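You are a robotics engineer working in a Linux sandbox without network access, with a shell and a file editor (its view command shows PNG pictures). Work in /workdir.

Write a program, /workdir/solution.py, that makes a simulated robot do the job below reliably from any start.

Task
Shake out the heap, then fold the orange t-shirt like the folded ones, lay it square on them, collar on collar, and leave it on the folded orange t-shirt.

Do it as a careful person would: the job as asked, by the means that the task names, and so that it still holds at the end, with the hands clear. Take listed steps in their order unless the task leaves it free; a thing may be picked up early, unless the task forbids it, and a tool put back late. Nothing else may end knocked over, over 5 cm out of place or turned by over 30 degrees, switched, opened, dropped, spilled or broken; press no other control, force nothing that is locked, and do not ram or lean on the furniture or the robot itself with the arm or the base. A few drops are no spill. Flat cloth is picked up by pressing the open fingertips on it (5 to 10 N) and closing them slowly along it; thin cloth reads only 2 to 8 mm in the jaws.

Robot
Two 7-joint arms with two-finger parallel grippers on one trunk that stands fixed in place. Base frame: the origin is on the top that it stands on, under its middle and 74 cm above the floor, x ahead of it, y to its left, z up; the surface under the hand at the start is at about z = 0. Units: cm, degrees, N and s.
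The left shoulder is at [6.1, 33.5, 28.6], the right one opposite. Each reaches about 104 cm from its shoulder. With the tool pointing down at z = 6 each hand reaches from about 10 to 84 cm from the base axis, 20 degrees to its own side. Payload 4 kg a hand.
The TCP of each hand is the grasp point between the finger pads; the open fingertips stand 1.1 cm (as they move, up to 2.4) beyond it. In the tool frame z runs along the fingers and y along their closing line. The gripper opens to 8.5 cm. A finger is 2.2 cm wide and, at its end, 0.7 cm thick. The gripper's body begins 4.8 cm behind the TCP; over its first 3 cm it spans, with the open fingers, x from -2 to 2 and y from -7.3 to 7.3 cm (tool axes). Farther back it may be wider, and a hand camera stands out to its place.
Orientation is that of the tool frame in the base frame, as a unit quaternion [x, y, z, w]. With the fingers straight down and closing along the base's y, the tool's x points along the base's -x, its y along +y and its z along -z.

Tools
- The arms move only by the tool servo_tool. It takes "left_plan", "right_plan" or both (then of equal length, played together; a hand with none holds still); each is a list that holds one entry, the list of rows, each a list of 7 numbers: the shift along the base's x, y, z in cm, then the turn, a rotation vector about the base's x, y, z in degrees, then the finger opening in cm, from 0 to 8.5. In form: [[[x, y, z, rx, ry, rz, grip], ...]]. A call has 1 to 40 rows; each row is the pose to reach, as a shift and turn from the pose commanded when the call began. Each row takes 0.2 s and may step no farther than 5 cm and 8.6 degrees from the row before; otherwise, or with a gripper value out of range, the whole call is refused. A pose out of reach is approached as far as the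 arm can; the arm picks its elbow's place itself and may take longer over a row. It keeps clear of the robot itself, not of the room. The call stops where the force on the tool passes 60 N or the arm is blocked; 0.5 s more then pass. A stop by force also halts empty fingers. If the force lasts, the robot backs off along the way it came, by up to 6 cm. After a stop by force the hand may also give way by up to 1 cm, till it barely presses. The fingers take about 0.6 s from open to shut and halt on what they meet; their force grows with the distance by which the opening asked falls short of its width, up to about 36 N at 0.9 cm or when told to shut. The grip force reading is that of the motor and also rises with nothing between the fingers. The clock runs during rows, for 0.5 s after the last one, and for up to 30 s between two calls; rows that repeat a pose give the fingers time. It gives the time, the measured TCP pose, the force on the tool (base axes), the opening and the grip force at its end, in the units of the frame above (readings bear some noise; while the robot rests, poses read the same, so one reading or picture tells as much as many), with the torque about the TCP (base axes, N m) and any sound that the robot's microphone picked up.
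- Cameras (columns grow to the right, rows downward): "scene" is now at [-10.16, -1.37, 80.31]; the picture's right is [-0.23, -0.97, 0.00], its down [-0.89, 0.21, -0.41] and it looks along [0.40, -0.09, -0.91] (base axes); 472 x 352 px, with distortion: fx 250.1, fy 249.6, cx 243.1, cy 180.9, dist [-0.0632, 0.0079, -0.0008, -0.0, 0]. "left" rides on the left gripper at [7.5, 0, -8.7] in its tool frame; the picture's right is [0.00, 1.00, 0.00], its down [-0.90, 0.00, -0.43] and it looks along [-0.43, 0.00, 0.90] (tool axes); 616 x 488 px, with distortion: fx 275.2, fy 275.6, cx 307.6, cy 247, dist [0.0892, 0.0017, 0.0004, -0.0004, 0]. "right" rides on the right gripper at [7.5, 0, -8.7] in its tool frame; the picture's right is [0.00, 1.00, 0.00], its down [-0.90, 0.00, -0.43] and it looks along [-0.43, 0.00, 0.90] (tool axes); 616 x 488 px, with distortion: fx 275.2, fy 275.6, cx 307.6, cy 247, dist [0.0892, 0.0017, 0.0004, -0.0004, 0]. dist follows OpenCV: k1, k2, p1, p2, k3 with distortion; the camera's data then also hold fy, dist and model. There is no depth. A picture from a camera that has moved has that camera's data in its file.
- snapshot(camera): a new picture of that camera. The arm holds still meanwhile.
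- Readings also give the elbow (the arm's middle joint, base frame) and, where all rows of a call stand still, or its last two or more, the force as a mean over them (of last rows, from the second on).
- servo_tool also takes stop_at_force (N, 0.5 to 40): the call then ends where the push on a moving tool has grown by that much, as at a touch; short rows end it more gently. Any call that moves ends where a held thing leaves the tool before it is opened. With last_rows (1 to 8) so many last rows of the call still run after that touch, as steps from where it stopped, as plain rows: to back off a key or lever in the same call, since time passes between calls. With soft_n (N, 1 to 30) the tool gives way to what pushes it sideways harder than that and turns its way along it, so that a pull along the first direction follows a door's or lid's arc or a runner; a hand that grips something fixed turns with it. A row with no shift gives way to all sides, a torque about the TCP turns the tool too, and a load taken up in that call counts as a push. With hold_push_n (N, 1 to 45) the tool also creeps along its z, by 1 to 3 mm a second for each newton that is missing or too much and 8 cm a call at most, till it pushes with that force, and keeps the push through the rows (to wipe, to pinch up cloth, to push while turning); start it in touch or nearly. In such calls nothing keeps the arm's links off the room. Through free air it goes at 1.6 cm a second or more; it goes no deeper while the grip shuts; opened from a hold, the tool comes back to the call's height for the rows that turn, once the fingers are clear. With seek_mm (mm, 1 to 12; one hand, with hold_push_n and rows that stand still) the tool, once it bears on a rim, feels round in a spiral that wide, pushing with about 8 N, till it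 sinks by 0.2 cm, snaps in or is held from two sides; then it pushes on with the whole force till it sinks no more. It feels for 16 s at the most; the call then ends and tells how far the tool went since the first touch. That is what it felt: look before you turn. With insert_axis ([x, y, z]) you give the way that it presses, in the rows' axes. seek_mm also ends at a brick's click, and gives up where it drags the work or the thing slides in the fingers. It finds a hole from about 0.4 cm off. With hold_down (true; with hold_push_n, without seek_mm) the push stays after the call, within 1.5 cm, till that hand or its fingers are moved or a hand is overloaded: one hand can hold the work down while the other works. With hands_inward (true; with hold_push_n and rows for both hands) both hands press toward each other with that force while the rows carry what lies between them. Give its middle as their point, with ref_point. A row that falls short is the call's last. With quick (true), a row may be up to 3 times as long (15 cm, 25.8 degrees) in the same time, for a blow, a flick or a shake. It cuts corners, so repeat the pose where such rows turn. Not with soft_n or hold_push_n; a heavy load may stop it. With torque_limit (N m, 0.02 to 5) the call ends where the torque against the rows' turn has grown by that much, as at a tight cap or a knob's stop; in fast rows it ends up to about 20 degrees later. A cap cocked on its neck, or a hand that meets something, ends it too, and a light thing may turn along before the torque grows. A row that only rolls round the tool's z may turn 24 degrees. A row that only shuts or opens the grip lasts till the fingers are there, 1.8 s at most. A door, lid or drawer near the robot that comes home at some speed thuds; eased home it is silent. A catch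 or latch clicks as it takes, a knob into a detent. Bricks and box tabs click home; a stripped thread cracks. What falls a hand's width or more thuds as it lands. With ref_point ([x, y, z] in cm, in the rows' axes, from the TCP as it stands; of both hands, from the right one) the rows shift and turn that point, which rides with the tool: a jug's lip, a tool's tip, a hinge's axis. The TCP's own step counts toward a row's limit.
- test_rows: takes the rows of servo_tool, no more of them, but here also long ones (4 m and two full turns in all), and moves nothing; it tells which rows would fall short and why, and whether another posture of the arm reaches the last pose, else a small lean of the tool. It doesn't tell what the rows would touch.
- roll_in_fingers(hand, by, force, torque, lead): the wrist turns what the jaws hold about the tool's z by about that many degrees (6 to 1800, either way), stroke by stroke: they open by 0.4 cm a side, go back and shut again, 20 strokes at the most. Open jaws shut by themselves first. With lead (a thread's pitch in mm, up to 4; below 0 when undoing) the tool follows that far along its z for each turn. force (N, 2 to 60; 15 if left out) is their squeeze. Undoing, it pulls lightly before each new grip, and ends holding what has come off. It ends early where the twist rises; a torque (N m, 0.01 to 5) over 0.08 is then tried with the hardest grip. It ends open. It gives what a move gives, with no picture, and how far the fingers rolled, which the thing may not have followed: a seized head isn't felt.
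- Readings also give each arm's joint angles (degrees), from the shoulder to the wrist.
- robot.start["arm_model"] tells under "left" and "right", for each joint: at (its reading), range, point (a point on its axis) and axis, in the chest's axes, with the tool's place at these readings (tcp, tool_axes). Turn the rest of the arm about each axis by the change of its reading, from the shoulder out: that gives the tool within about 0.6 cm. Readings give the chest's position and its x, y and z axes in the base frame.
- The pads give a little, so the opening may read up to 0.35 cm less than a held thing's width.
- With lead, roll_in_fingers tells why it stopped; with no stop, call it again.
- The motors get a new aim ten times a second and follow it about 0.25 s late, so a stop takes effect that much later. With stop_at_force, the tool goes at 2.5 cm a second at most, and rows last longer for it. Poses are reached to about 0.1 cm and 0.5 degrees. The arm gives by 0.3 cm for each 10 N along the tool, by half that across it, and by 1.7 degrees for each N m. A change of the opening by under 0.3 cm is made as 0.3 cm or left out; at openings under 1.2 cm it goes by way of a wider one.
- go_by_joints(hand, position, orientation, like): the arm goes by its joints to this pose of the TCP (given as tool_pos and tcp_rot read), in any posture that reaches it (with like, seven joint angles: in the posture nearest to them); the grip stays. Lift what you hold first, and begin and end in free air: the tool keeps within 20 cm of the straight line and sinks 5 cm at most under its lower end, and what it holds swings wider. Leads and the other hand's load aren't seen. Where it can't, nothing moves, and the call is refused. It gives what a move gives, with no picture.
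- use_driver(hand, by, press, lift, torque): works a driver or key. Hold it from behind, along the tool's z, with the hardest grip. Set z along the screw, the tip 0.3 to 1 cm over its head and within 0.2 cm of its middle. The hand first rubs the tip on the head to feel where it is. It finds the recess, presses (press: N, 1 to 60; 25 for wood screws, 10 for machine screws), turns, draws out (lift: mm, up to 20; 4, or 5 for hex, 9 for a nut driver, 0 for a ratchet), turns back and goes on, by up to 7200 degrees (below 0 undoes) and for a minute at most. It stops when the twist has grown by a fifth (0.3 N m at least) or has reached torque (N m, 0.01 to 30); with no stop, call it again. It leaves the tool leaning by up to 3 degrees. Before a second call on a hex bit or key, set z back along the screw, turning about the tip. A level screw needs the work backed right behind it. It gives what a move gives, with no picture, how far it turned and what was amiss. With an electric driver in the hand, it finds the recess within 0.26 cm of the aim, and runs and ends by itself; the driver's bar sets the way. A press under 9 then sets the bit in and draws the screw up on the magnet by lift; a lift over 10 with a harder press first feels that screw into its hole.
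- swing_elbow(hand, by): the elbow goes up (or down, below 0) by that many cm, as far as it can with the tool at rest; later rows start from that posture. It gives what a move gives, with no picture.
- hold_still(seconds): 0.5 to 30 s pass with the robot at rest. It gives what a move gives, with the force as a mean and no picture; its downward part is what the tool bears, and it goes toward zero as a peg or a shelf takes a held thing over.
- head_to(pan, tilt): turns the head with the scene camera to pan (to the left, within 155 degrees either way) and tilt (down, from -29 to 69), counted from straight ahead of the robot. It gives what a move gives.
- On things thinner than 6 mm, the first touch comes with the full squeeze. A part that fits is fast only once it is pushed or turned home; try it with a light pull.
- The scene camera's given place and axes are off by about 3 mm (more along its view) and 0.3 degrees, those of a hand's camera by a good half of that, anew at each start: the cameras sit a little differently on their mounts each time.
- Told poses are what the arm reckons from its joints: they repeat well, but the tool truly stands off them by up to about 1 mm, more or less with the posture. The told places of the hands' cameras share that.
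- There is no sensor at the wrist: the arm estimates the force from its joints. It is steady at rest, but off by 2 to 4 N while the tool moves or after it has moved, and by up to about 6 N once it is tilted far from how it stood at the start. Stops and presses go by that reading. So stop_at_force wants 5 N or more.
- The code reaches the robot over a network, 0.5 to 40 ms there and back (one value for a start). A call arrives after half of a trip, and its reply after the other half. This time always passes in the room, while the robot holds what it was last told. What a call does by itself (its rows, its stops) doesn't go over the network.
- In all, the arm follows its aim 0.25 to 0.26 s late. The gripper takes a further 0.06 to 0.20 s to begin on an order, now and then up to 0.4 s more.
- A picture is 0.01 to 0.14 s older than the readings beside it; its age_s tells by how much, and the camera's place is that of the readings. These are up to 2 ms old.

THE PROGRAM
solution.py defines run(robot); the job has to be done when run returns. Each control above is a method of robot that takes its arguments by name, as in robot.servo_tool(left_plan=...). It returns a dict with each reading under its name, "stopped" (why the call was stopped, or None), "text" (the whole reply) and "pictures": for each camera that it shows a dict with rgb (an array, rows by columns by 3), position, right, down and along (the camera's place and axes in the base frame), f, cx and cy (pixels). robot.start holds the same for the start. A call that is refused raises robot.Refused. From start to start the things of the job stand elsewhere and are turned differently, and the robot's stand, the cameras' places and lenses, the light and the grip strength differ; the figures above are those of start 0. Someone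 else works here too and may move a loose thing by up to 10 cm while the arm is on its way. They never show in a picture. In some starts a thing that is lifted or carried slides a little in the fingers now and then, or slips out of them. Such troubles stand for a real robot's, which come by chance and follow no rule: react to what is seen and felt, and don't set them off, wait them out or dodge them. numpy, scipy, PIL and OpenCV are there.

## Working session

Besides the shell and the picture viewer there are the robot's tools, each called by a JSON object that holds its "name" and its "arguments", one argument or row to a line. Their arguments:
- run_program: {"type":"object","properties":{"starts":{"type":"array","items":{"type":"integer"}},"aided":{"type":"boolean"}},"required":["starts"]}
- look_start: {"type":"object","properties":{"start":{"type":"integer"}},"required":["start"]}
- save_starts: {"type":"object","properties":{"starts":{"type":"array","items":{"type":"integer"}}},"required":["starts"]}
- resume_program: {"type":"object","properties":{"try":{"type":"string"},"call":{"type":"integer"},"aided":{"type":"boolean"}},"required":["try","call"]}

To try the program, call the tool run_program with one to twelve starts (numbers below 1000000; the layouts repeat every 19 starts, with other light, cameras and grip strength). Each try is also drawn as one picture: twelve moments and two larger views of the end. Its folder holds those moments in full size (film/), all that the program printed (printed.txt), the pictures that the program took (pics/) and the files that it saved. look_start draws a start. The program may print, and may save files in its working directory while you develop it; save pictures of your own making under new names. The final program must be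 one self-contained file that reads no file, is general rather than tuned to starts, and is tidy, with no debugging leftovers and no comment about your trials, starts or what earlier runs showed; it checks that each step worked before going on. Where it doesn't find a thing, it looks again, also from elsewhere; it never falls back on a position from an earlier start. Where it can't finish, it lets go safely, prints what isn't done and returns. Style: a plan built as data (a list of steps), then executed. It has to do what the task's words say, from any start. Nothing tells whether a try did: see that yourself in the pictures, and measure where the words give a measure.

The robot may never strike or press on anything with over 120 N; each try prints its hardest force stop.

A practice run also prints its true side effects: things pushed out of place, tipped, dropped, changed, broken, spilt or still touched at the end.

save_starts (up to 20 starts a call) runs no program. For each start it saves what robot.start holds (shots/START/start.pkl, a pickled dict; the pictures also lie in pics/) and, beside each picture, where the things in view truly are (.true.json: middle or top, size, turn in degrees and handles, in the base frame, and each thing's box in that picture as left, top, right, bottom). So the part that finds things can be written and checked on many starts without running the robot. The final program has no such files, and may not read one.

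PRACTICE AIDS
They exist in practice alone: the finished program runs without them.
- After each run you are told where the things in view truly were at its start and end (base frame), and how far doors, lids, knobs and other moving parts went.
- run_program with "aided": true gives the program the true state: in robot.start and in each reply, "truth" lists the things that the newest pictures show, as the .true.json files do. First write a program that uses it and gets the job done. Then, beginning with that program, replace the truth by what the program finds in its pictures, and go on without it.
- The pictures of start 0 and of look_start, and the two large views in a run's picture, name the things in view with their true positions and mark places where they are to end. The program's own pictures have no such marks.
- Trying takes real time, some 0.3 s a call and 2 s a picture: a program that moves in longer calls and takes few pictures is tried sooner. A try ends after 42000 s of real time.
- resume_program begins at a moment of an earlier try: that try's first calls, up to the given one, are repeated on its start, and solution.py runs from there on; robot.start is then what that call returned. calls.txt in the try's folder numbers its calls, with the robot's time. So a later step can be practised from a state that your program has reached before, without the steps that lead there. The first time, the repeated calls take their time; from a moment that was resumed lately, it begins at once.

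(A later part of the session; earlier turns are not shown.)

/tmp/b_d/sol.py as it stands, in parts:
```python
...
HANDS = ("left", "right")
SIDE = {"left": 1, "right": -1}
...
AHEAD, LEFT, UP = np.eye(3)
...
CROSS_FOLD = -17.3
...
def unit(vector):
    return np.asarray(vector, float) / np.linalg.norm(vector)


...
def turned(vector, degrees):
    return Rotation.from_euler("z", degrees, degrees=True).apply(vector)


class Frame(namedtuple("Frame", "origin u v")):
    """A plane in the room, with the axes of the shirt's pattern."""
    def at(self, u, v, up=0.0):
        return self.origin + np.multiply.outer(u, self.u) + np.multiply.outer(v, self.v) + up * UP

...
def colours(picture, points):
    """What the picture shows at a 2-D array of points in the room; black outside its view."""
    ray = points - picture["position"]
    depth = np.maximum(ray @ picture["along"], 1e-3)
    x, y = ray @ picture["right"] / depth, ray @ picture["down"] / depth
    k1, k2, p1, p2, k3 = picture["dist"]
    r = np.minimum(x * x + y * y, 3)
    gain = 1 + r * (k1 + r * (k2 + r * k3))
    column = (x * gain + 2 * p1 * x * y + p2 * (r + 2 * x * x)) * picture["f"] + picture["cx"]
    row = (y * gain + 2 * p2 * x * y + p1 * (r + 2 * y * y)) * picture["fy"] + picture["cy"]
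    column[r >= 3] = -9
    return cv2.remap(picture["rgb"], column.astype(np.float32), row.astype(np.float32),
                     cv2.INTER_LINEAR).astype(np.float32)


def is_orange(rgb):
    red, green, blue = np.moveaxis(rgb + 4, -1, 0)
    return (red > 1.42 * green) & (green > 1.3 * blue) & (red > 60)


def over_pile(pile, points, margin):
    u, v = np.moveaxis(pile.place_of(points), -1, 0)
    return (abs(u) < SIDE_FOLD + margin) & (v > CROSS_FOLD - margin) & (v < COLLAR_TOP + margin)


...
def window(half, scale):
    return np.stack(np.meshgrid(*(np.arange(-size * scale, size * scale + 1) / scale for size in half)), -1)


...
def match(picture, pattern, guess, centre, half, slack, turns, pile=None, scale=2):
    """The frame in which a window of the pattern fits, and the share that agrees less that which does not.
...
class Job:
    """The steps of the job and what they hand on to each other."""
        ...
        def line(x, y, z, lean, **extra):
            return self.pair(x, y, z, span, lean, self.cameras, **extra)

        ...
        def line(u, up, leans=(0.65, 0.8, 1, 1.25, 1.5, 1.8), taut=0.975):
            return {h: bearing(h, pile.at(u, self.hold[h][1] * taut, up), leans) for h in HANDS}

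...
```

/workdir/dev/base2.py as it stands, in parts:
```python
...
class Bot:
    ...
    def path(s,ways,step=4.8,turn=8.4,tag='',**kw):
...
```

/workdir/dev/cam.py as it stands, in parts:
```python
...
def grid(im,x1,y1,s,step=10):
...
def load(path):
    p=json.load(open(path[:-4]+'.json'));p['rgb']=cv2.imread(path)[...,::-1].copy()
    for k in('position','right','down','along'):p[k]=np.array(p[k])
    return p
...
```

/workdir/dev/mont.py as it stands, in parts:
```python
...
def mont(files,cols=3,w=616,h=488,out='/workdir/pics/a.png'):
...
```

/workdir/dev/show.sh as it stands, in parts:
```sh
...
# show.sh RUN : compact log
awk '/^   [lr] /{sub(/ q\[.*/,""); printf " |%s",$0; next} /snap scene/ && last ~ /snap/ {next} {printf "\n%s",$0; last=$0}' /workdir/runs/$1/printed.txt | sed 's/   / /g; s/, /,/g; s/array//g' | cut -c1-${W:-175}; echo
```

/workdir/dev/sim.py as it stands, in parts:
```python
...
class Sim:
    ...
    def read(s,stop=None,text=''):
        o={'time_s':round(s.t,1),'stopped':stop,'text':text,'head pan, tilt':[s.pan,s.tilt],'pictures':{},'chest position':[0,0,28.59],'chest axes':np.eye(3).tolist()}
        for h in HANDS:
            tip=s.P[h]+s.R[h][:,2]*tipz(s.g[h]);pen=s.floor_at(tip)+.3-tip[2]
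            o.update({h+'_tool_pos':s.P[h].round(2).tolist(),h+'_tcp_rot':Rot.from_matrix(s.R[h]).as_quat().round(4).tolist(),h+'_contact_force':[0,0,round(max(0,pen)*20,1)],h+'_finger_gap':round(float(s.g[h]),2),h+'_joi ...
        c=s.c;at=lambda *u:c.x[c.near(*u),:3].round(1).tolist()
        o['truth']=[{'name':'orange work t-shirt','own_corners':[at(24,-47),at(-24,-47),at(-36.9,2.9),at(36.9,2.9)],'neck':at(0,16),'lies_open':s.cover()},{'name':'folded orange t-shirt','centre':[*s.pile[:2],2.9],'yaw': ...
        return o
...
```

```bash
cd /workdir; cat dev/meas.py; cat dev/res.sh; cat dev/mid.py | head -60; ls runs/017_start25/pics | grep png | tail -20; cat runs/017_start25/calls.txt | tail -50
```

```text
"""python3 dev/meas.py RUN... : top views of the pile before and after, in the pile's frame, with the extents"""
import sys,glob,re,json;sys.path.insert(0,'/workdir/dev')
import cam,sol,mont,numpy as np,cv2
S=9
def truth(k):
    tr=[]
    for c in('scene','left','right'):tr+=json.load(open(f'/workdir/shots/{k%19}/pics/000_{c}.true.json'))['things']
    return [t for t in tr if t['name'].startswith('folded') and t['centre'][2]>2][0]
def view(f,fr,z):
    p=cam.load(f);a=np.arange(24,-24,-1/S);b=np.arange(21,-21,-1/S);B,A=np.meshgrid(b,a)
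    return sol.colours(p,fr[0]+A[...,None]*fr[1]+B[...,None]*fr[2]+[0,0,z])
def box(im,a0,a1,b0,b1,col):cv2.rectangle(im,(int((21-b1)*S),int((24-a1)*S)),(int((21-b0)*S),int((24-a0)*S)),col,1)
def extent(rgb):
    r,g,b=np.moveaxis(rgb,-1,0);m=sol.is_orange(rgb);wood=np.median((r/(b+1))[~m&(r>90)]);white=(r/(b+1)<1+(wood-1)*.35)&(r>110)
    m=cv2.morphologyEx((m|white&(cv2.dilate(m.astype(np.uint8),np.ones((3*S,3*S)))>0)).astype(np.uint8),cv2.MORPH_OPEN,np.ones((7,7)))
    n,l=cv2.connectedComponents(m);m=l==np.bincount(l[l>0]).argmax();i,j=np.where(m);a,b=24-i/S,21-j/S
    far=[a[abs(b-k)<1].max(initial=-99) for k in(11,0,-11)];lf=[b[abs(a-k)<1].max(initial=-99) for k in(-10,2,14)];rt=[b[abs(a-k)<1].min(initial=99) for k in(-10,2,14)]
    return m,f'along {a.min():.1f}..{a.max():.1f} across {b.min():.1f}..{b.max():.1f} | far {np.round(far,1)} left {np.round(lf,1)} right {np.round(rt,1)}'
ims=[]
for run in sys.argv[1:]:
    k=int(run.split('start')[1]);t=truth(k);y=np.radians(t['yaw']-90);fr=(np.r_[t['centre'][:2],0],np.array([np.cos(y),np.sin(y),0]),np.array([-np.sin(y),np.cos(y),0]))
    fs=[f for f in sorted(glob.glob(f'/workdir/runs/{run}/pics/*.png')) if 'scene' not in f and '/000_' not in f]
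    im=view(fs[-1],fr,4.7);m,txt=extent(im);print(run,txt);im=im.astype(np.uint8)[...,::-1].copy()
    if len(sys.argv)<4:
        b=view(fs[0],fr,3.3);print('  before',extent(b)[1]);b=b.astype(np.uint8)[...,::-1].copy();box(b,-18.6,18.6,-14.3,14.3,(255,0,0));ims.append(b)
    box(im,-18.6,18.6,-14.3,14.3,(255,0,0));box(im,-21.1,21.1,-16.8,16.8,(0,0,0));cv2.putText(im,run,(3,12),0,.45,(0,0,0),1);ims.append(im)
mont.mont(ims,min(4,len(ims)),42*S,48*S)
print(t)
#!/bin/bash
# res.sh RUN : solution.py that resumes RUN just after the pinch of take_side
python3 - $1 <<'P'
import sys,re
t=open(f'/workdir/runs/{sys.argv[1]}/printed.txt').read()
o,yaw=re.findall(r'pile (\[.*?\]) (\S+)',t)[1];d,u=re.findall(r'doubled (\[.*?\]) (\[.*?\])',t)[-1]
s=open('/workdir/dev/sol.py').read()
s=s[:s.index('def run(robot)')]+f'''
def run(robot):
    job = Job(robot); a = job.arms
    u = turned(LEFT, {yaw}); job.pile = Frame(np.array({o}), u, turned(u, 90))
    u = unit({u}); job.shirt = Frame(np.array({d}), u, turned(u, 90))
    near = min(HANDS, key=lambda h: a.pose[h].point[0])
    job.hold = {{near: np.array([SIDE_FOLD, 9.5]), OTHER[near]: np.array([SIDE_FOLD, -13.0])}}
    a.pose = {{h: a.pose[h]._replace(grip=0) for h in HANDS}}; a.holding = set(HANDS)
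    job.lay_on_pile()
    try: job.check()
    except Setback as e: print(e)
    print([t for t in a.state.get("truth") or [] if "work" in t["name"]])
'''
open('/workdir/solution.py','w').write(s)
P
"""top views at the middle pinch: mid.py RUN ..."""
import sys,glob,re;sys.path.insert(0,'/workdir/dev')
import cam,sol,mont,numpy as np,cv2
ims=[];S=5
for run in sys.argv[1:]:
    L=open(f'/workdir/runs/{run}/printed.txt').read().split('\n');fs=[f for f in sorted(glob.glob(f'/workdir/runs/{run}/pics/*.png')) if '/000_' not in f];k=-1
    for l in L:
        if ' snap ' in l:k+=1
        m=re.match(r'middle (\w+) (\[.*?\]) ([\d.]+)',l)
        if m:
            o=np.array(eval(m[2]));p=cam.load(fs[k]);fr=sol.Frame(o,-sol.LEFT,-sol.AHEAD)
            im=sol.colours(p,fr.grid(np.arange(-30,30,1/S),np.arange(-36,30,1/S))).astype(np.uint8)[...,::-1].copy()
            cv2.circle(im,(30*S,36*S),4,(0,255,0),2);cv2.putText(im,f'{run} {m[1]} {m[3]} {fs[k][-13:-4]}',(3,12),0,.4,(255,0,0),1);ims.append(im)
mont.mont(ims,min(6,len(ims)),60*S,66*S)
030_scene.png
033_right.png
034_scene.png
040_scene.png
043_scene.png
049_right.png
058_scene.png
061_scene.png
064_scene.png
067_scene.png
076_scene.png
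077_left.png
078_right.png
091_scene.png
092_right.png
093_left.png
107_scene.png
110_scene.png
117_right.png
118_scene.png
54 59.4 s test_rows
55 60.5 s servo_tool
56 60.5 s snapshot
57 60.9 s test_rows
58 64.4 s servo_tool
59 64.4 s snapshot
60 64.5 s test_rows
61 69.3 s servo_tool
62 69.3 s test_rows
63 72.8 s servo_tool
64 75.7 s go_by_joints
65 78.8 s go_by_joints
66 78.8 s snapshot
67 78.9 s snapshot
68 79.0 s snapshot
69 79.1 s test_rows
70 80.8 s servo_tool
71 80.8 s test_rows
72 82.4 s servo_tool
73 82.5 s test_rows
74 88.5 s servo_tool
75 88.5 s test_rows
76 92.0 s servo_tool
77 96.6 s go_by_joints
78 100.5 s go_by_joints
79 100.5 s snapshot
80 100.5 s snapshot
81 100.7 s snapshot
82 101.0 s test_rows
83 104.0 s servo_tool
84 104.1 s test_rows
85 105.4 s servo_tool
86 105.4 s test_rows
87 106.2 s servo_tool
88 106.2 s test_rows
89 107.8 s servo_tool
90 107.8 s test_rows
91 112.3 s servo_tool
92 114.3 s hold_still
93 114.4 s snapshot
94 114.4 s test_rows
95 118.4 s servo_tool
96 118.5 s snapshot
97 118.5 s test_rows
98 122.2 s servo_tool
99 122.2 s test_rows
100 124.9 s servo_tool
101 127.9 s go_by_joints
102 128.0 s snapshot
103 128.0 s snapshot
```

```bash
cd /workdir; cat > dev/opn.py <<'E'
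"""top views of the opened shirt (scene camera) in the frame of the two middle spots: opn.py RUN ..."""
import sys,glob,re;sys.path.insert(0,'/workdir/dev')
import cam,sol,mont,numpy as np,cv2
ims=[];S=6
for run in sys.argv[1:]:
    L=open(f'/workdir/runs/{run}/printed.txt').read().split('\n');fs=[f for f in sorted(glob.glob(f'/workdir/runs/{run}/pics/*.png')) if '/000_' not in f];k=-1;sp={};sc=None
    for l in L:
        if ' snap ' in l:
            k+=1
            if 'snap scene' in l:sc=k
        m=re.match(r'middle (\w+) (\[.*?\]) ([\d.]+)',l)
        if m:
            sp[m[1]]=np.array(eval(m[2]))
            if m[1]=='right':
                u=sol.unit(sp['left']-sp['right']);v=sol.turned(u,90);fr=sol.Frame((sp['left']+sp['right'])/2+16.6*v+[0,0,.3],u,v)
                p=cam.load(fs[sc]);im=sol.colours(p,fr.grid(np.arange(40,-40,-1/S),np.arange(-55,25,1/S))).astype(np.uint8)[...,::-1].copy()
                for vv in(-47,-44,-16.6,0,19):cv2.line(im,(0,int((vv+55)*S)),(80*S,int((vv+55)*S)),(255,0,0),1)
                cv2.line(im,(int((40-13.75)*S),0),(int((40-13.75)*S),80*S),(0,255,0),1)
                cv2.putText(im,f'{run} {fs[sc][-13:-4]}',(3,12),0,.4,(255,0,0),1);ims.append(im)
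mont.mont(ims,min(3,len(ims)),80*S,80*S)
E
python3 dev/opn.py 013_start20 013_start35 016_start19 012_start23 017_start25 017_start49
```

```text
(no output)
```

View /workdir/pics/a.png

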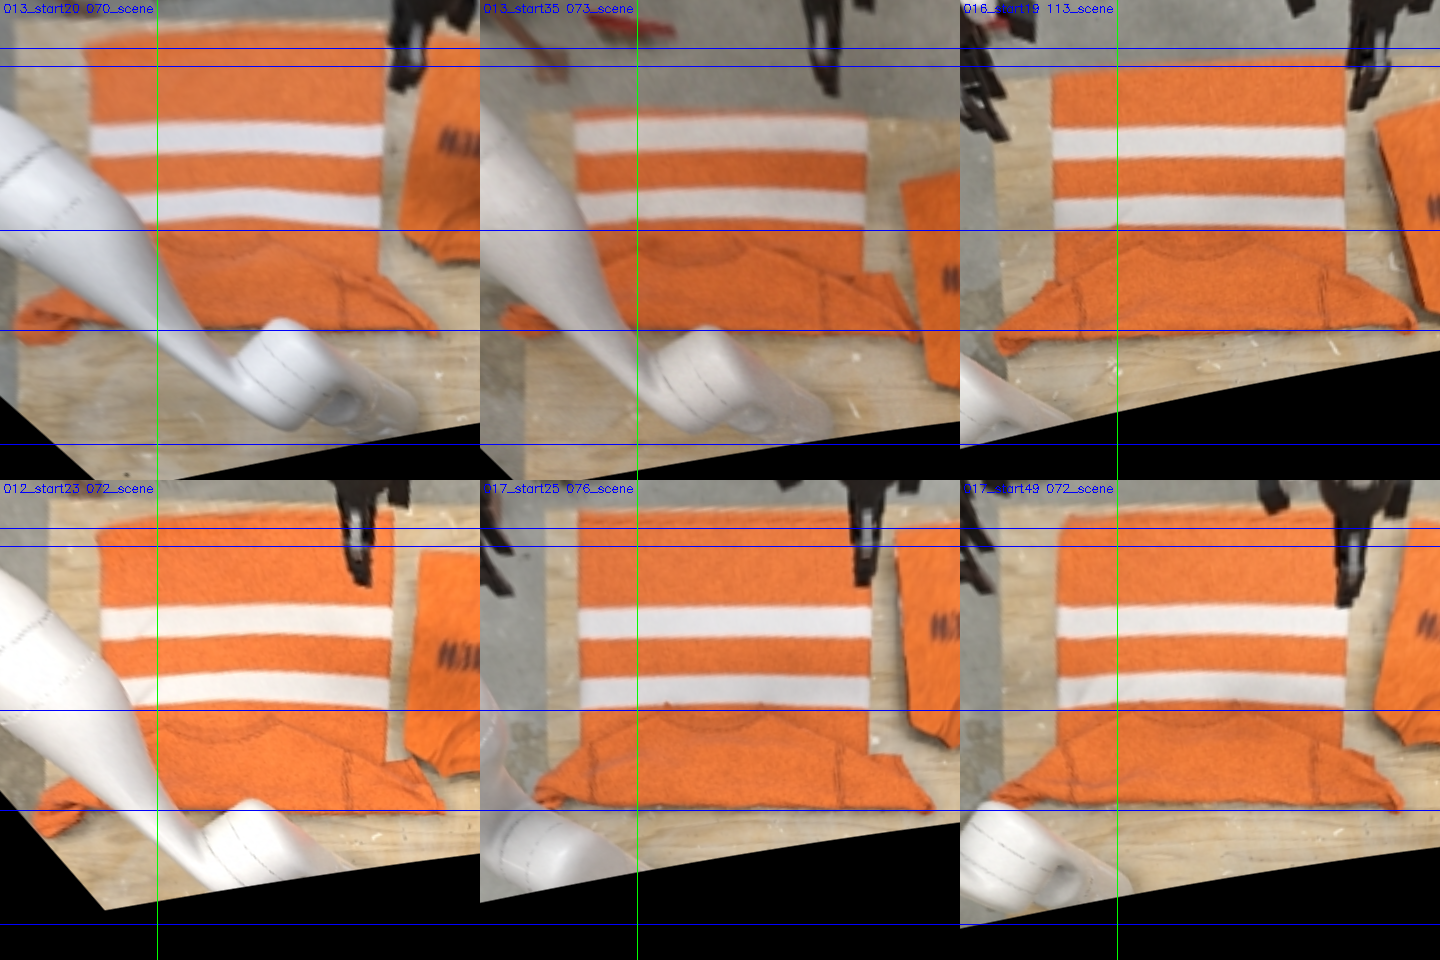

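```bash
cd /workdir; for r in 013_start20 012_start23 013_start35; do awk '/== take it by its middle/{p=1} /== take it along/{p=0} p' runs/$r/printed.txt | grep -E "snap scene|middle|rows|^   " | cut -c1-150 | sed -e 's/ q\[.*//' | tail -16; echo; done
python3 - <<'E'
import sys,glob;sys.path.insert(0,'/workdir/dev')
import cv2,mont
fs=['017_start25/pics/091_scene.png','017_start25/pics/093_left.png','017_start25/pics/107_scene.png','017_start25/pics/110_scene.png']
g=sorted(glob.glob('/workdir/runs/017_start49/pics/*.png'));print([x[-13:] for x in g[-8:]])
ims=[cv2.imread('/workdir/runs/'+f) for f in fs]+[cv2.imread(g[i]) for i in(-7,-5,-4,-3)]
mont.mont(ims,4,480,370)
E
```

```text
   l [42.7, 81.7, 23.9] F[-1.0, -0.1, -1.8] gap 4.56
   r [20.4, 26.9, 20.0] F[-0.2, 1.1, -0.9] gap 4.51
   l [42.6, 81.7, 23.9] F[-0.9, -0.1, -1.6] gap 4.56
   r [44.6, 22.7, 24.1] F[-0.4, 0.5, -0.3] gap 4.51
[1284s sim ] snap scene  T [[69.4, 33.5, 0.2], [64.4, 81.5, 0.1], [19.6, 94.0, 1.3], [21.8, 26.5, 2.0]] [34.0, 61.0, 0.6] 0.72
middle left [36.7, 79.86, 0.0] 0.89
middle right [36.56, 37.39, 0.0] 0.8
[1314s sim 89.7] 6 rows  
   l [36.8, 80.0, 2.4] F[0.8, -2.4, 6.7] gap 4.51
   r [36.5, 36.8, 2.6] F[-1.3, 0.6, 4.2] gap 4.51
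[1363s sim 91.4] 3 rows  
   l [36.8, 79.9, 2.7] F[0.1, -2.3, 3.2] gap 0.36
   r [36.6, 36.7, 2.9] F[-0.8, 1.3, 3.4] gap 0.59
[1581s sim 101.1] 39 rows  
   l [55.7, 0.2, 8.1] F[1.3, -1.0, -1.0] gap 0.36
   r [55.7, -43.0, 4.2] F[-1.6, 0.1, 0.6] gap 0.31

   r [43.7, 23.4, 24.0] F[0.8, -1.2, 0.2] gap 4.52
[2228s sim ] snap scene  T [[70.1, 27.1, 0.4], [63.1, 74.7, 0.1], [16.3, 85.2, 1.5], [23.4, 19.5, 1.8]] [33.3, 54.3, 0.6] 0.73
middle left [36.06, 73.08, 0.0] 0.9
middle right [37.17, 30.56, 0.0] 0.79
[2253s sim 90.6] 5 rows  
   l [36.2, 73.2, 2.4] F[-1.7, -0.9, 11.3] gap 4.56
   r [37.2, 30.4, 2.5] F[0.4, -2.8, 2.6] gap 4.56
[2285s sim 91.6] 1 rows  
   l [36.1, 73.2, 2.4] F[-1.4, -0.1, 8.8] gap 4.56
   r [37.2, 30.4, 2.5] F[-1.0, -3.4, 4.9] gap 4.56
[2338s sim 93.3] 3 rows  
   l [36.1, 73.2, 2.7] F[-2.7, 0.0, 7.0] gap 0.35
   r [37.2, 30.3, 2.8] F[1.3, -1.4, 2.9] gap 0.62
[2607s sim 102.6] 39 rows  
   l [55.7, -5.1, 7.9] F[-2.1, 0.6, 0.8] gap 0.35
   r [55.7, -48.4, 4.4] F[-0.7, 0.2, 1.0] gap 0.35

   l [45.1, 70.8, 24.0] F[0.7, 1.1, -0.2] gap 4.48
   r [20.3, 17.0, 20.0] F[0.9, -1.1, -0.4] gap 4.48
   l [45.1, 70.8, 24.0] F[0.5, 1.1, -0.4] gap 4.48
   r [45.2, 21.7, 24.0] F[-1.1, -0.7, -0.6] gap 4.48
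[1359s sim ] snap scene  T [[60.3, 24.8, -14.3], [59.8, 70.8, -13.1], [21.2, 81.5, 2.5], [21.2, 16.3, 1.2]] [33.3, 50.7, 0.6] 0.56
middle left [37.67, 69.01, 0.0] 0.85
middle right [38.57, 26.48, 0.0] 0.81
[1377s sim 88.4] 5 rows  
   l [37.7, 69.0, 2.4] F[-0.8, -0.7, 8.2] gap 4.55
   r [38.6, 26.4, 2.4] F[-0.5, -0.5, 5.1] gap 4.51
[1407s sim 89.6] 3 rows  
   l [37.7, 69.0, 2.7] F[-0.2, 0.3, 2.9] gap 0.7
   r [38.6, 26.4, 2.7] F[0.2, 0.1, 2.6] gap 0.67
[1584s sim 98.5] 40 rows  
   l [51.6, -12.9, 7.9] F[0.7, -0.4, 0.3] gap 0.37
   r [51.6, -55.9, 4.3] F[0.4, -1.0, -0.7] gap 0.37

['074_right.png', '088_scene.png', '089_right.png', '/090_left.png', '104_scene.png', '107_scene.png', '114_right.png', '115_scene.png']
```

View /workdir/pics/a.png

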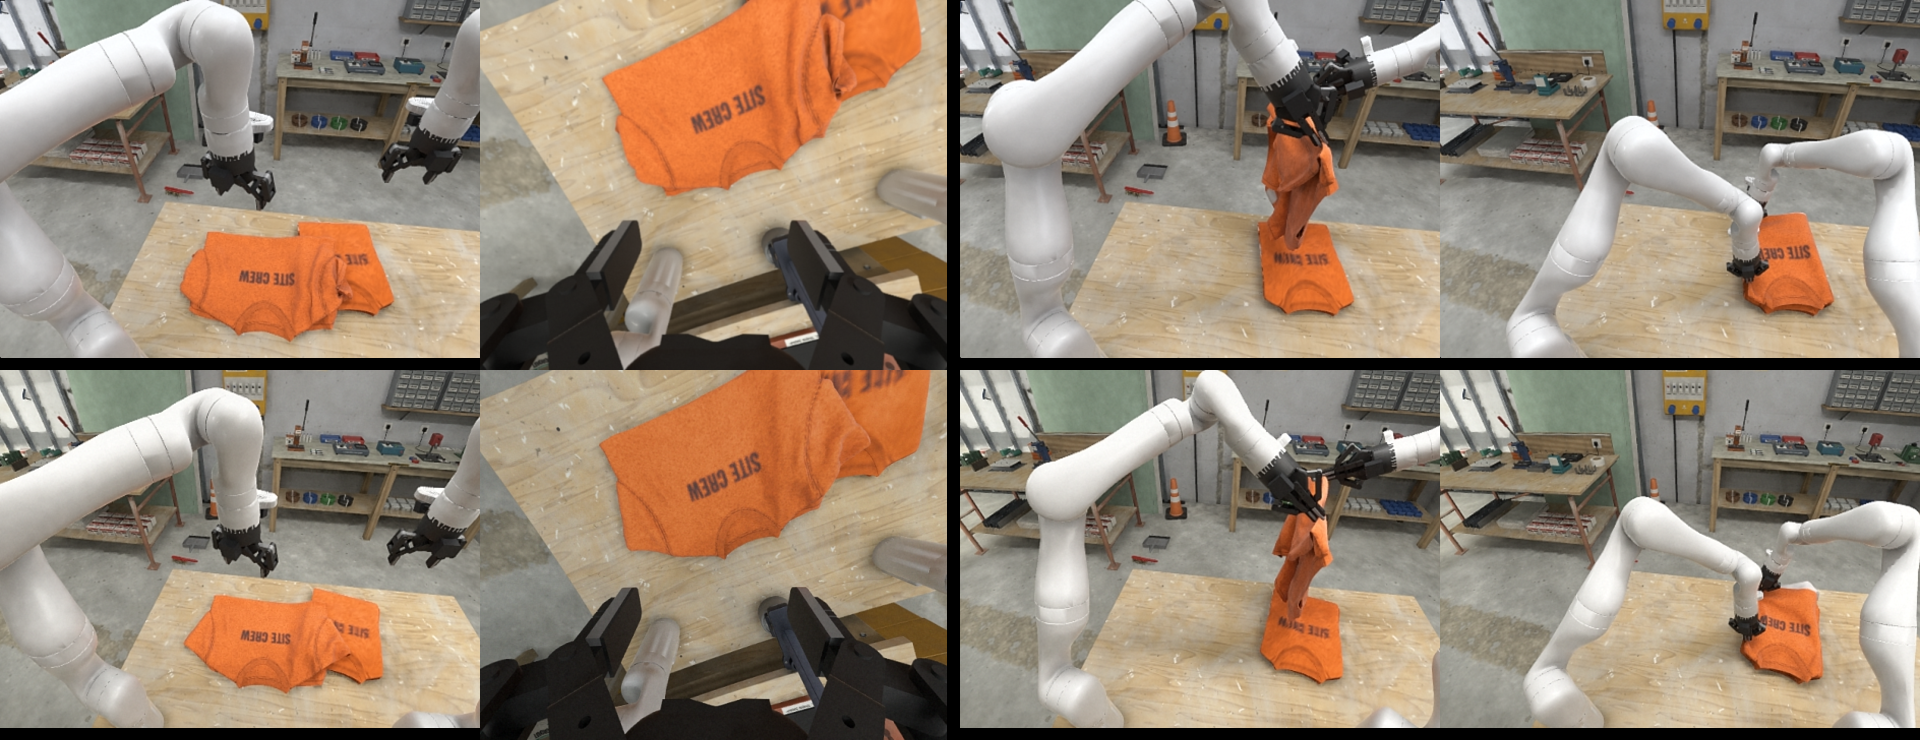

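```bash
cd /workdir
cat > dev/res.sh <<'E'
#!/bin/bash
# res.sh RUN STEP [python lines] : solution.py that resumes RUN just after the middle pinch (STEP=doubled) or after take_side's pictures/lay (STEP=side)
python3 - "$@" <<'P'
import sys,re
t=open(f'/workdir/runs/{sys.argv[1]}/printed.txt').read()
o,yaw=re.findall(r'pile (\[.*?\]) (\S+)',t)[1]
s=open('/workdir/dev/sol.py').read()
s=s[:s.index('def run(robot)')]+f'''
def run(robot):
    job = Job(robot); a = job.arms
    u = turned(LEFT, {yaw}); job.pile = Frame(np.array({o}), u, turned(u, 90))
    job.hold = {{h: np.array([22.0 * SIDE[h], CROSS_FOLD + 0.7]) for h in HANDS}}
    job.cameras = {{h: LEFT * np.sign(a.pose[h].rot.apply(AHEAD)[1]) for h in HANDS}}
    a.pose = {{h: a.pose[h]._replace(grip=0) for h in HANDS}}; a.holding = set(HANDS)
    try:
        for step in (Job.lay_doubled, Job.take_side, Job.lay_on_pile, Job.check):
            print("==", step.__name__); step(job)
    except Setback as e: print("SETBACK", e)
'''
open('/workdir/solution.py','w').write(s)
P
E
python3 - <<'E'
import sys,glob,re;sys.path.insert(0,'/workdir/dev')
import cam,sol,numpy as np,cv2,mont
ims=[]
for run in '011_start14 012_start23 013_start20 013_start35 014_start35 016_start19 017_start25 017_start49'.split():
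    t=open(f'/workdir/runs/{run if run!="014_start35" else "013_start35"}/printed.txt').read()
    m=re.findall(r'pile (\[.*?\]) (\S+)',t);o,yaw=m[min(1,len(m)-1)]
    try: yaw=float(yaw)
    except: print(run,m);continue
    u=sol.turned(sol.LEFT,yaw);pile=sol.Frame(np.array(eval(o)),u,sol.turned(u,90))
    fs=[f for f in sorted(glob.glob(f'/workdir/runs/{run}/pics/*.png')) if 'scene' not in f and '/000_' not in f]
    p=cam.load(fs[-1]);pts=pile.at(*np.moveaxis(sol.window((28,32),6),-1,0));rgb=sol.colours(p,pts)
    ring=sol.over_pile(pile,pts,9)&~sol.over_pile(pile,pts,3)&~sol.is_orange(rgb)
    wood=np.median(rgb[ring],0);print(run,fs[-1][-13:],'wood',wood,p['position'].round(1))
    rel=rgb/wood
    white=(rel[...,2]>1.15)&(rel[...,2]>1.2*rel[...,0])
    im=rgb.astype(np.uint8)[...,::-1].copy();im2=im.copy();im2[white]=(255,0,0);im2[sol.is_orange(rgb)]=(0,0,160)
    for mg in(1.5,):
        c,_=cv2.findContours(sol.over_pile(pile,pts,mg).astype(np.uint8),0,1);cv2.drawContours(im2,c,-1,(0,255,0),1);cv2.drawContours(im,c,-1,(0,255,0),1)
    cv2.putText(im,run,(3,12),0,.45,(255,0,0),1);ims+=[im,im2]
mont.mont(ims,6,ims[0].shape[1],ims[0].shape[0])
E
```

```text
011_start14 107_right.png wood [206.  185.  155.5] [ 46.3 -34.9  49.8]
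012_start23 112_right.png wood [197. 172. 138.] [42.6  9.3 57.9]
013_start20 110_right.png wood [186. 164. 141.] [46.4 14.8 58. ]
013_start35 112_right.png wood [180. 158. 130.] [28.9  1.3 58. ]
014_start35 116_right.png wood [188. 166. 136.] [28.8  1.3 58. ]
016_start19 152_right.png wood [197. 169. 135.] [ 38.6 -39.8  58. ]
017_start25 117_right.png wood [177. 157. 129.] [ 47.7 -23.2  58. ]
017_start49 114_right.png wood [233. 201. 161.] [ 44.6 -27.9  58. ]
```

View /workdir/pics/a.png

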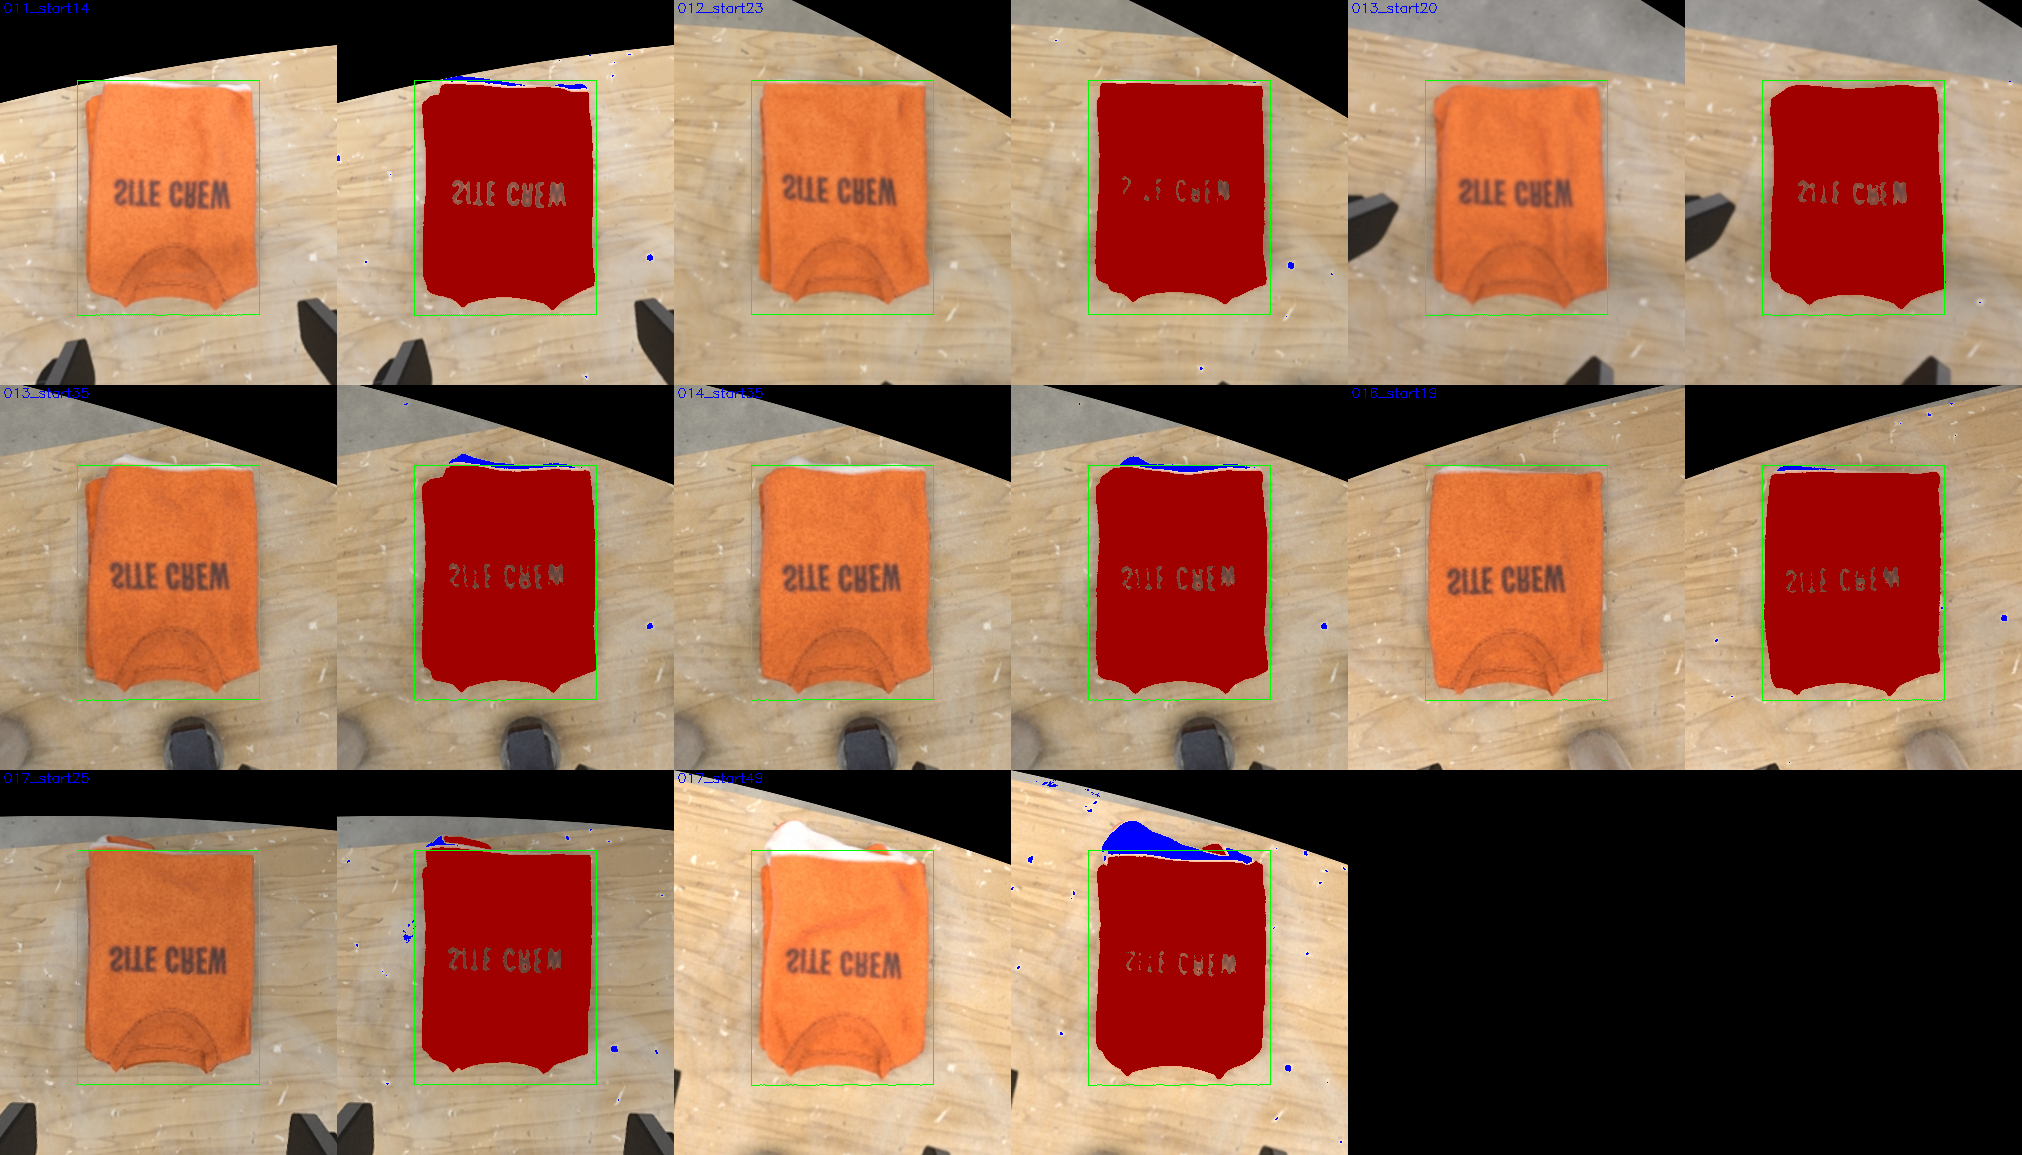

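```bash
cd /workdir; cat dev/k1.py; grep -h "^check" runs/01[2-7]*/printed.txt; grep -h -B3 -A3 "would meet" runs/011_start4/printed.txt | cut -c1-220 | head -20
```

```text
"""kinematics only: python3 dev/k1.py STARTS [steps]: clearance between the arms and joint extremes in each step"""
import sys;sys.path.insert(0,'/workdir/dev')
from sim import *
import sol
sol.Arms.log=lambda *a:None;sol.note=lambda *a:None
class K(Sim):
    def picture(s,c):return dict(s.d0['pictures'][c])
    def cover(s):return 0
    def test_rows(s,**k):return {'text':''}
    def play(s,traj,grips,dur):
        for i in range(1,len(dur)+1):
            for h in traj:
                s.q[h]=np.array(traj[h][i]);s.P[h],s.R[h]=s.arm[h].fk(s.q[h])[:2]
                if grips:s.g[h]=max(.4,grips[h][i-1])
            A={h:s.links(h)+s.caps(h)[4:] for h in HANDS};pts=lambda k:(np.vstack([np.linspace(a,b,9) for a,b,r in k]),np.repeat([r for a,b,r in k],9))
            (a,ra),(b,rb)=pts(A['left']),pts(A['right']);d=(np.linalg.norm(a[:,None]-b[None],axis=2)-ra[:,None]-rb[None]).min()
            s.rec.append((d,dur[i-1] if grips else 0,*abs(s.q['left']),*abs(s.q['right']),-s.q['left'][3],-s.q['right'][3]));s.tl.append([round(float(s.P['left'][2])),*[round(float(s.R[h][2,0]),2) for h in HANDS]])
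        s.t+=sum(dur)+.5
    def wait(s,t):s.t+=t
LIM=np.array([175,126,175,145,175,117,175]*2)
def go(k,only=None):
    rs=np.random.RandomState(k);var=k>=19
    s=K(k%19,heap=False);s.pile=s.pile+var*np.r_[rs.uniform(-2,2,2),0];s.rec=[];j=sol.Job(s);a=j.arms
    sol.match=lambda p,pat,guess,*x,**kw:(guess,1.)
    j.pile=sol.Frame(s.pile+[0,0,3.7]-s.pax*-.85,s.pay,-s.pax)
    j.track_pile=lambda *x:None;sol.match_print=lambda p,g,*x:(g,1.);sol.overhang=lambda *x:0;sol.ridge_sag=lambda *x:0
    j.find_shirt=lambda:s.heap0*[1,1,0]
    sol.loose_cloth=lambda p,pile,c,*x:(np.ones(1),c);sol.heap_shape=lambda *x:(s.heap0*[1,1,0],0)
    sol.outer_corner=lambda m,p,sc,merit,inset:s.heap0*[1,1,0]+[-10.5,9.6,0] if inset>=2 else p+[rs.uniform(-5,3),rs.uniform(-3,3),0]
    tip=np.r_[rs.uniform(-8,8,2),16]
    sol.hanging_tip=lambda p,top,pile:top*[1,1,0]+tip;sol.sharpened_tip=lambda p,t:t
    holds=[{'left':np.array([35,4.]),'right':np.array([-21,-45.5])},{'left':np.array([33,6.]),'right':np.array([-34,5.])}]
    if var and k%2:holds[0]={'left':np.array([21,-45.5]),'right':np.array([-35,4.])}
    sol.read_hold=lambda *x:(holds.pop(0),1)
    def lay():j.lay_open();j.shirt=j.shirt._replace(origin=j.shirt.origin+[-7+var*rs.uniform(-3,4),0,0])
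    def widen():a.move(j.pair(*sol.SHOW,64.5,1.2))
    out=f'{k:2d}';hand='left' if var and k%2 else 'right'
    for n,f in(('ready',j.make_ready),('edge',j.take_edge),('low',lambda:j.take_lowest('left')),('regr',lambda:(j.regrip(hand),widen())),('shake',j.shake),('open',lay),('mid',j.take_middle),('dbl',j.lay_doubled),('side',j.take_side),('pile',j.lay_on_pile),('check',j.check)):
        s.rec=[];s.notes=[];s.tl=[]
        try:f()
        except sol.Setback as e:out+=' FAIL'
        r=np.array(s.rec);m=r.max(0);mar=LIM-m[2:16];bad=[f"{'lr'[i//7]}{i%7+1}={m[2+i]:.0f}" for i in range(14) if mar[i]<(9 if i%7 in(1,3,5) else 12)]
        if -max(m[16:])<25:bad.append(f'elbow{-max(m[16:]):.0f}')
        if r[:,0].min()<6:bad.append(f'c{r[:,0].min():.1f}')
        if m[1]>.45:bad.append(f't{m[1]:.1f}')
        if n=='pile':bad.append(f"c{r[:,0].min():.1f} xz {[t[1:] for t in (s.tl[np.argmax([t[0] for t in s.tl]):][:-5])[::4]]} near {min(j.hold,key=lambda h:-j.hold[h][1])} sum {j.shirt.origin[1]+j.pile.origin[1]+27.5:.0f}")
        if s.notes:bad.append('SHORT '+s.notes[0][:50])
        if bad and(not only or n in only):out+=f' |{n} '+' '.join(bad)
    print(out,flush=True)
if __name__=='__main__':
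    sol.NEAR=float(os.environ.get('NEAR',-2))
    for k in eval(sys.argv[1]):go(k,sys.argv[2:])
check [-0.49, -0.28] [0.02, 1.0, 0.0] [0.07, 1.0, 0.0] 0.29 1.78 [np.float64(0.0), np.float64(0.0), np.float64(0.0), np.float64(0.0)]
check [-0.0, 0.25] [0.14, 0.99, 0.0] [0.16, 0.99, 0.0] 0.3 0.59 [np.float64(4.6875), np.float64(0.5), np.float64(0.0), np.float64(0.0)]
check [0.25, -0.25] [-0.17, 0.98, 0.0] [-0.17, 0.98, 0.0] 0.3 0.35 [np.float64(8.0), np.float64(0.0), np.float64(0.0), np.float64(0.0)]
check [-0.0, 0.25] [-0.17, 0.98, 0.0] [-0.17, 0.98, 0.0] 0.3 0.25 [np.float64(0.0), np.float64(0.0), np.float64(0.0), np.float64(0.0)]
check [-1.73, 0.56] [-0.18, 0.98, 0.0] [-0.21, 0.98, 0.0] 0.31 2.55 [np.float64(1.5), np.float64(0.0), np.float64(0.0), np.float64(0.0)]
check [-1.88, -1.02] [0.07, 1.0, 0.0] [0.21, 0.98, 0.0] 0.31 5.38 [np.float64(17.9375), np.float64(12.75), np.float64(8.4375), np.float64(5.0625)]
check [0.01, -0.5] [-0.09, 1.0, 0.0] [-0.07, 1.0, 0.0] 0.3 0.81 [np.float64(5.375), np.float64(1.125), np.float64(0.0), np.float64(0.0)]
check [0.24, 0.26] [0.17, 0.99, 0.0] [0.22, 0.98, 0.0] 0.25 1.51 [np.float64(0.0), np.float64(0.0), np.float64(0.0), np.float64(0.0)]
[2466s sim ] snap scene  T [[24.6, -49.7, 0.9], [31.3, -7.3, 0.2], [26.5, -3.4, 2.9], [32.0, -49.5, -0.8]] [18.1, -23.5, 0.2] 0.44
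[2467s sim ] snap left  T [[24.6, -49.7, 0.9], [31.3, -7.3, 0.2], [26.5, -3.4, 2.9], [32.0, -49.5, -0.8]] [18.1, -23.5, 0.2] 0.44
doubled [34.46, -25.1, 0.3] [0.05, 1.0, 0.0] expected [34.2, -25.7, 0.3] 0.69
TEST right hand would fall short: row 10 (row 10: the arm would meet the other arm; short by 7.3 cm and 5.0 degrees; no clear posture reaches the last pose from here; it does with the tool turned by [-1.0, -15.0, 0.0] de
[2481s sim 103.5] 10 rows  
   l [48.5, -12.0, 14.1] F[-0.1, 0.7, -0.2] gap 4.51 q[-109, -70, -96, 58, -70, 96, -10] 
   r [28.4, -15.9, 18.6] F[-0.8, -0.6, 0.2] gap 4.51 q[7, 6, -35, 127, 8, 46, -53]
```

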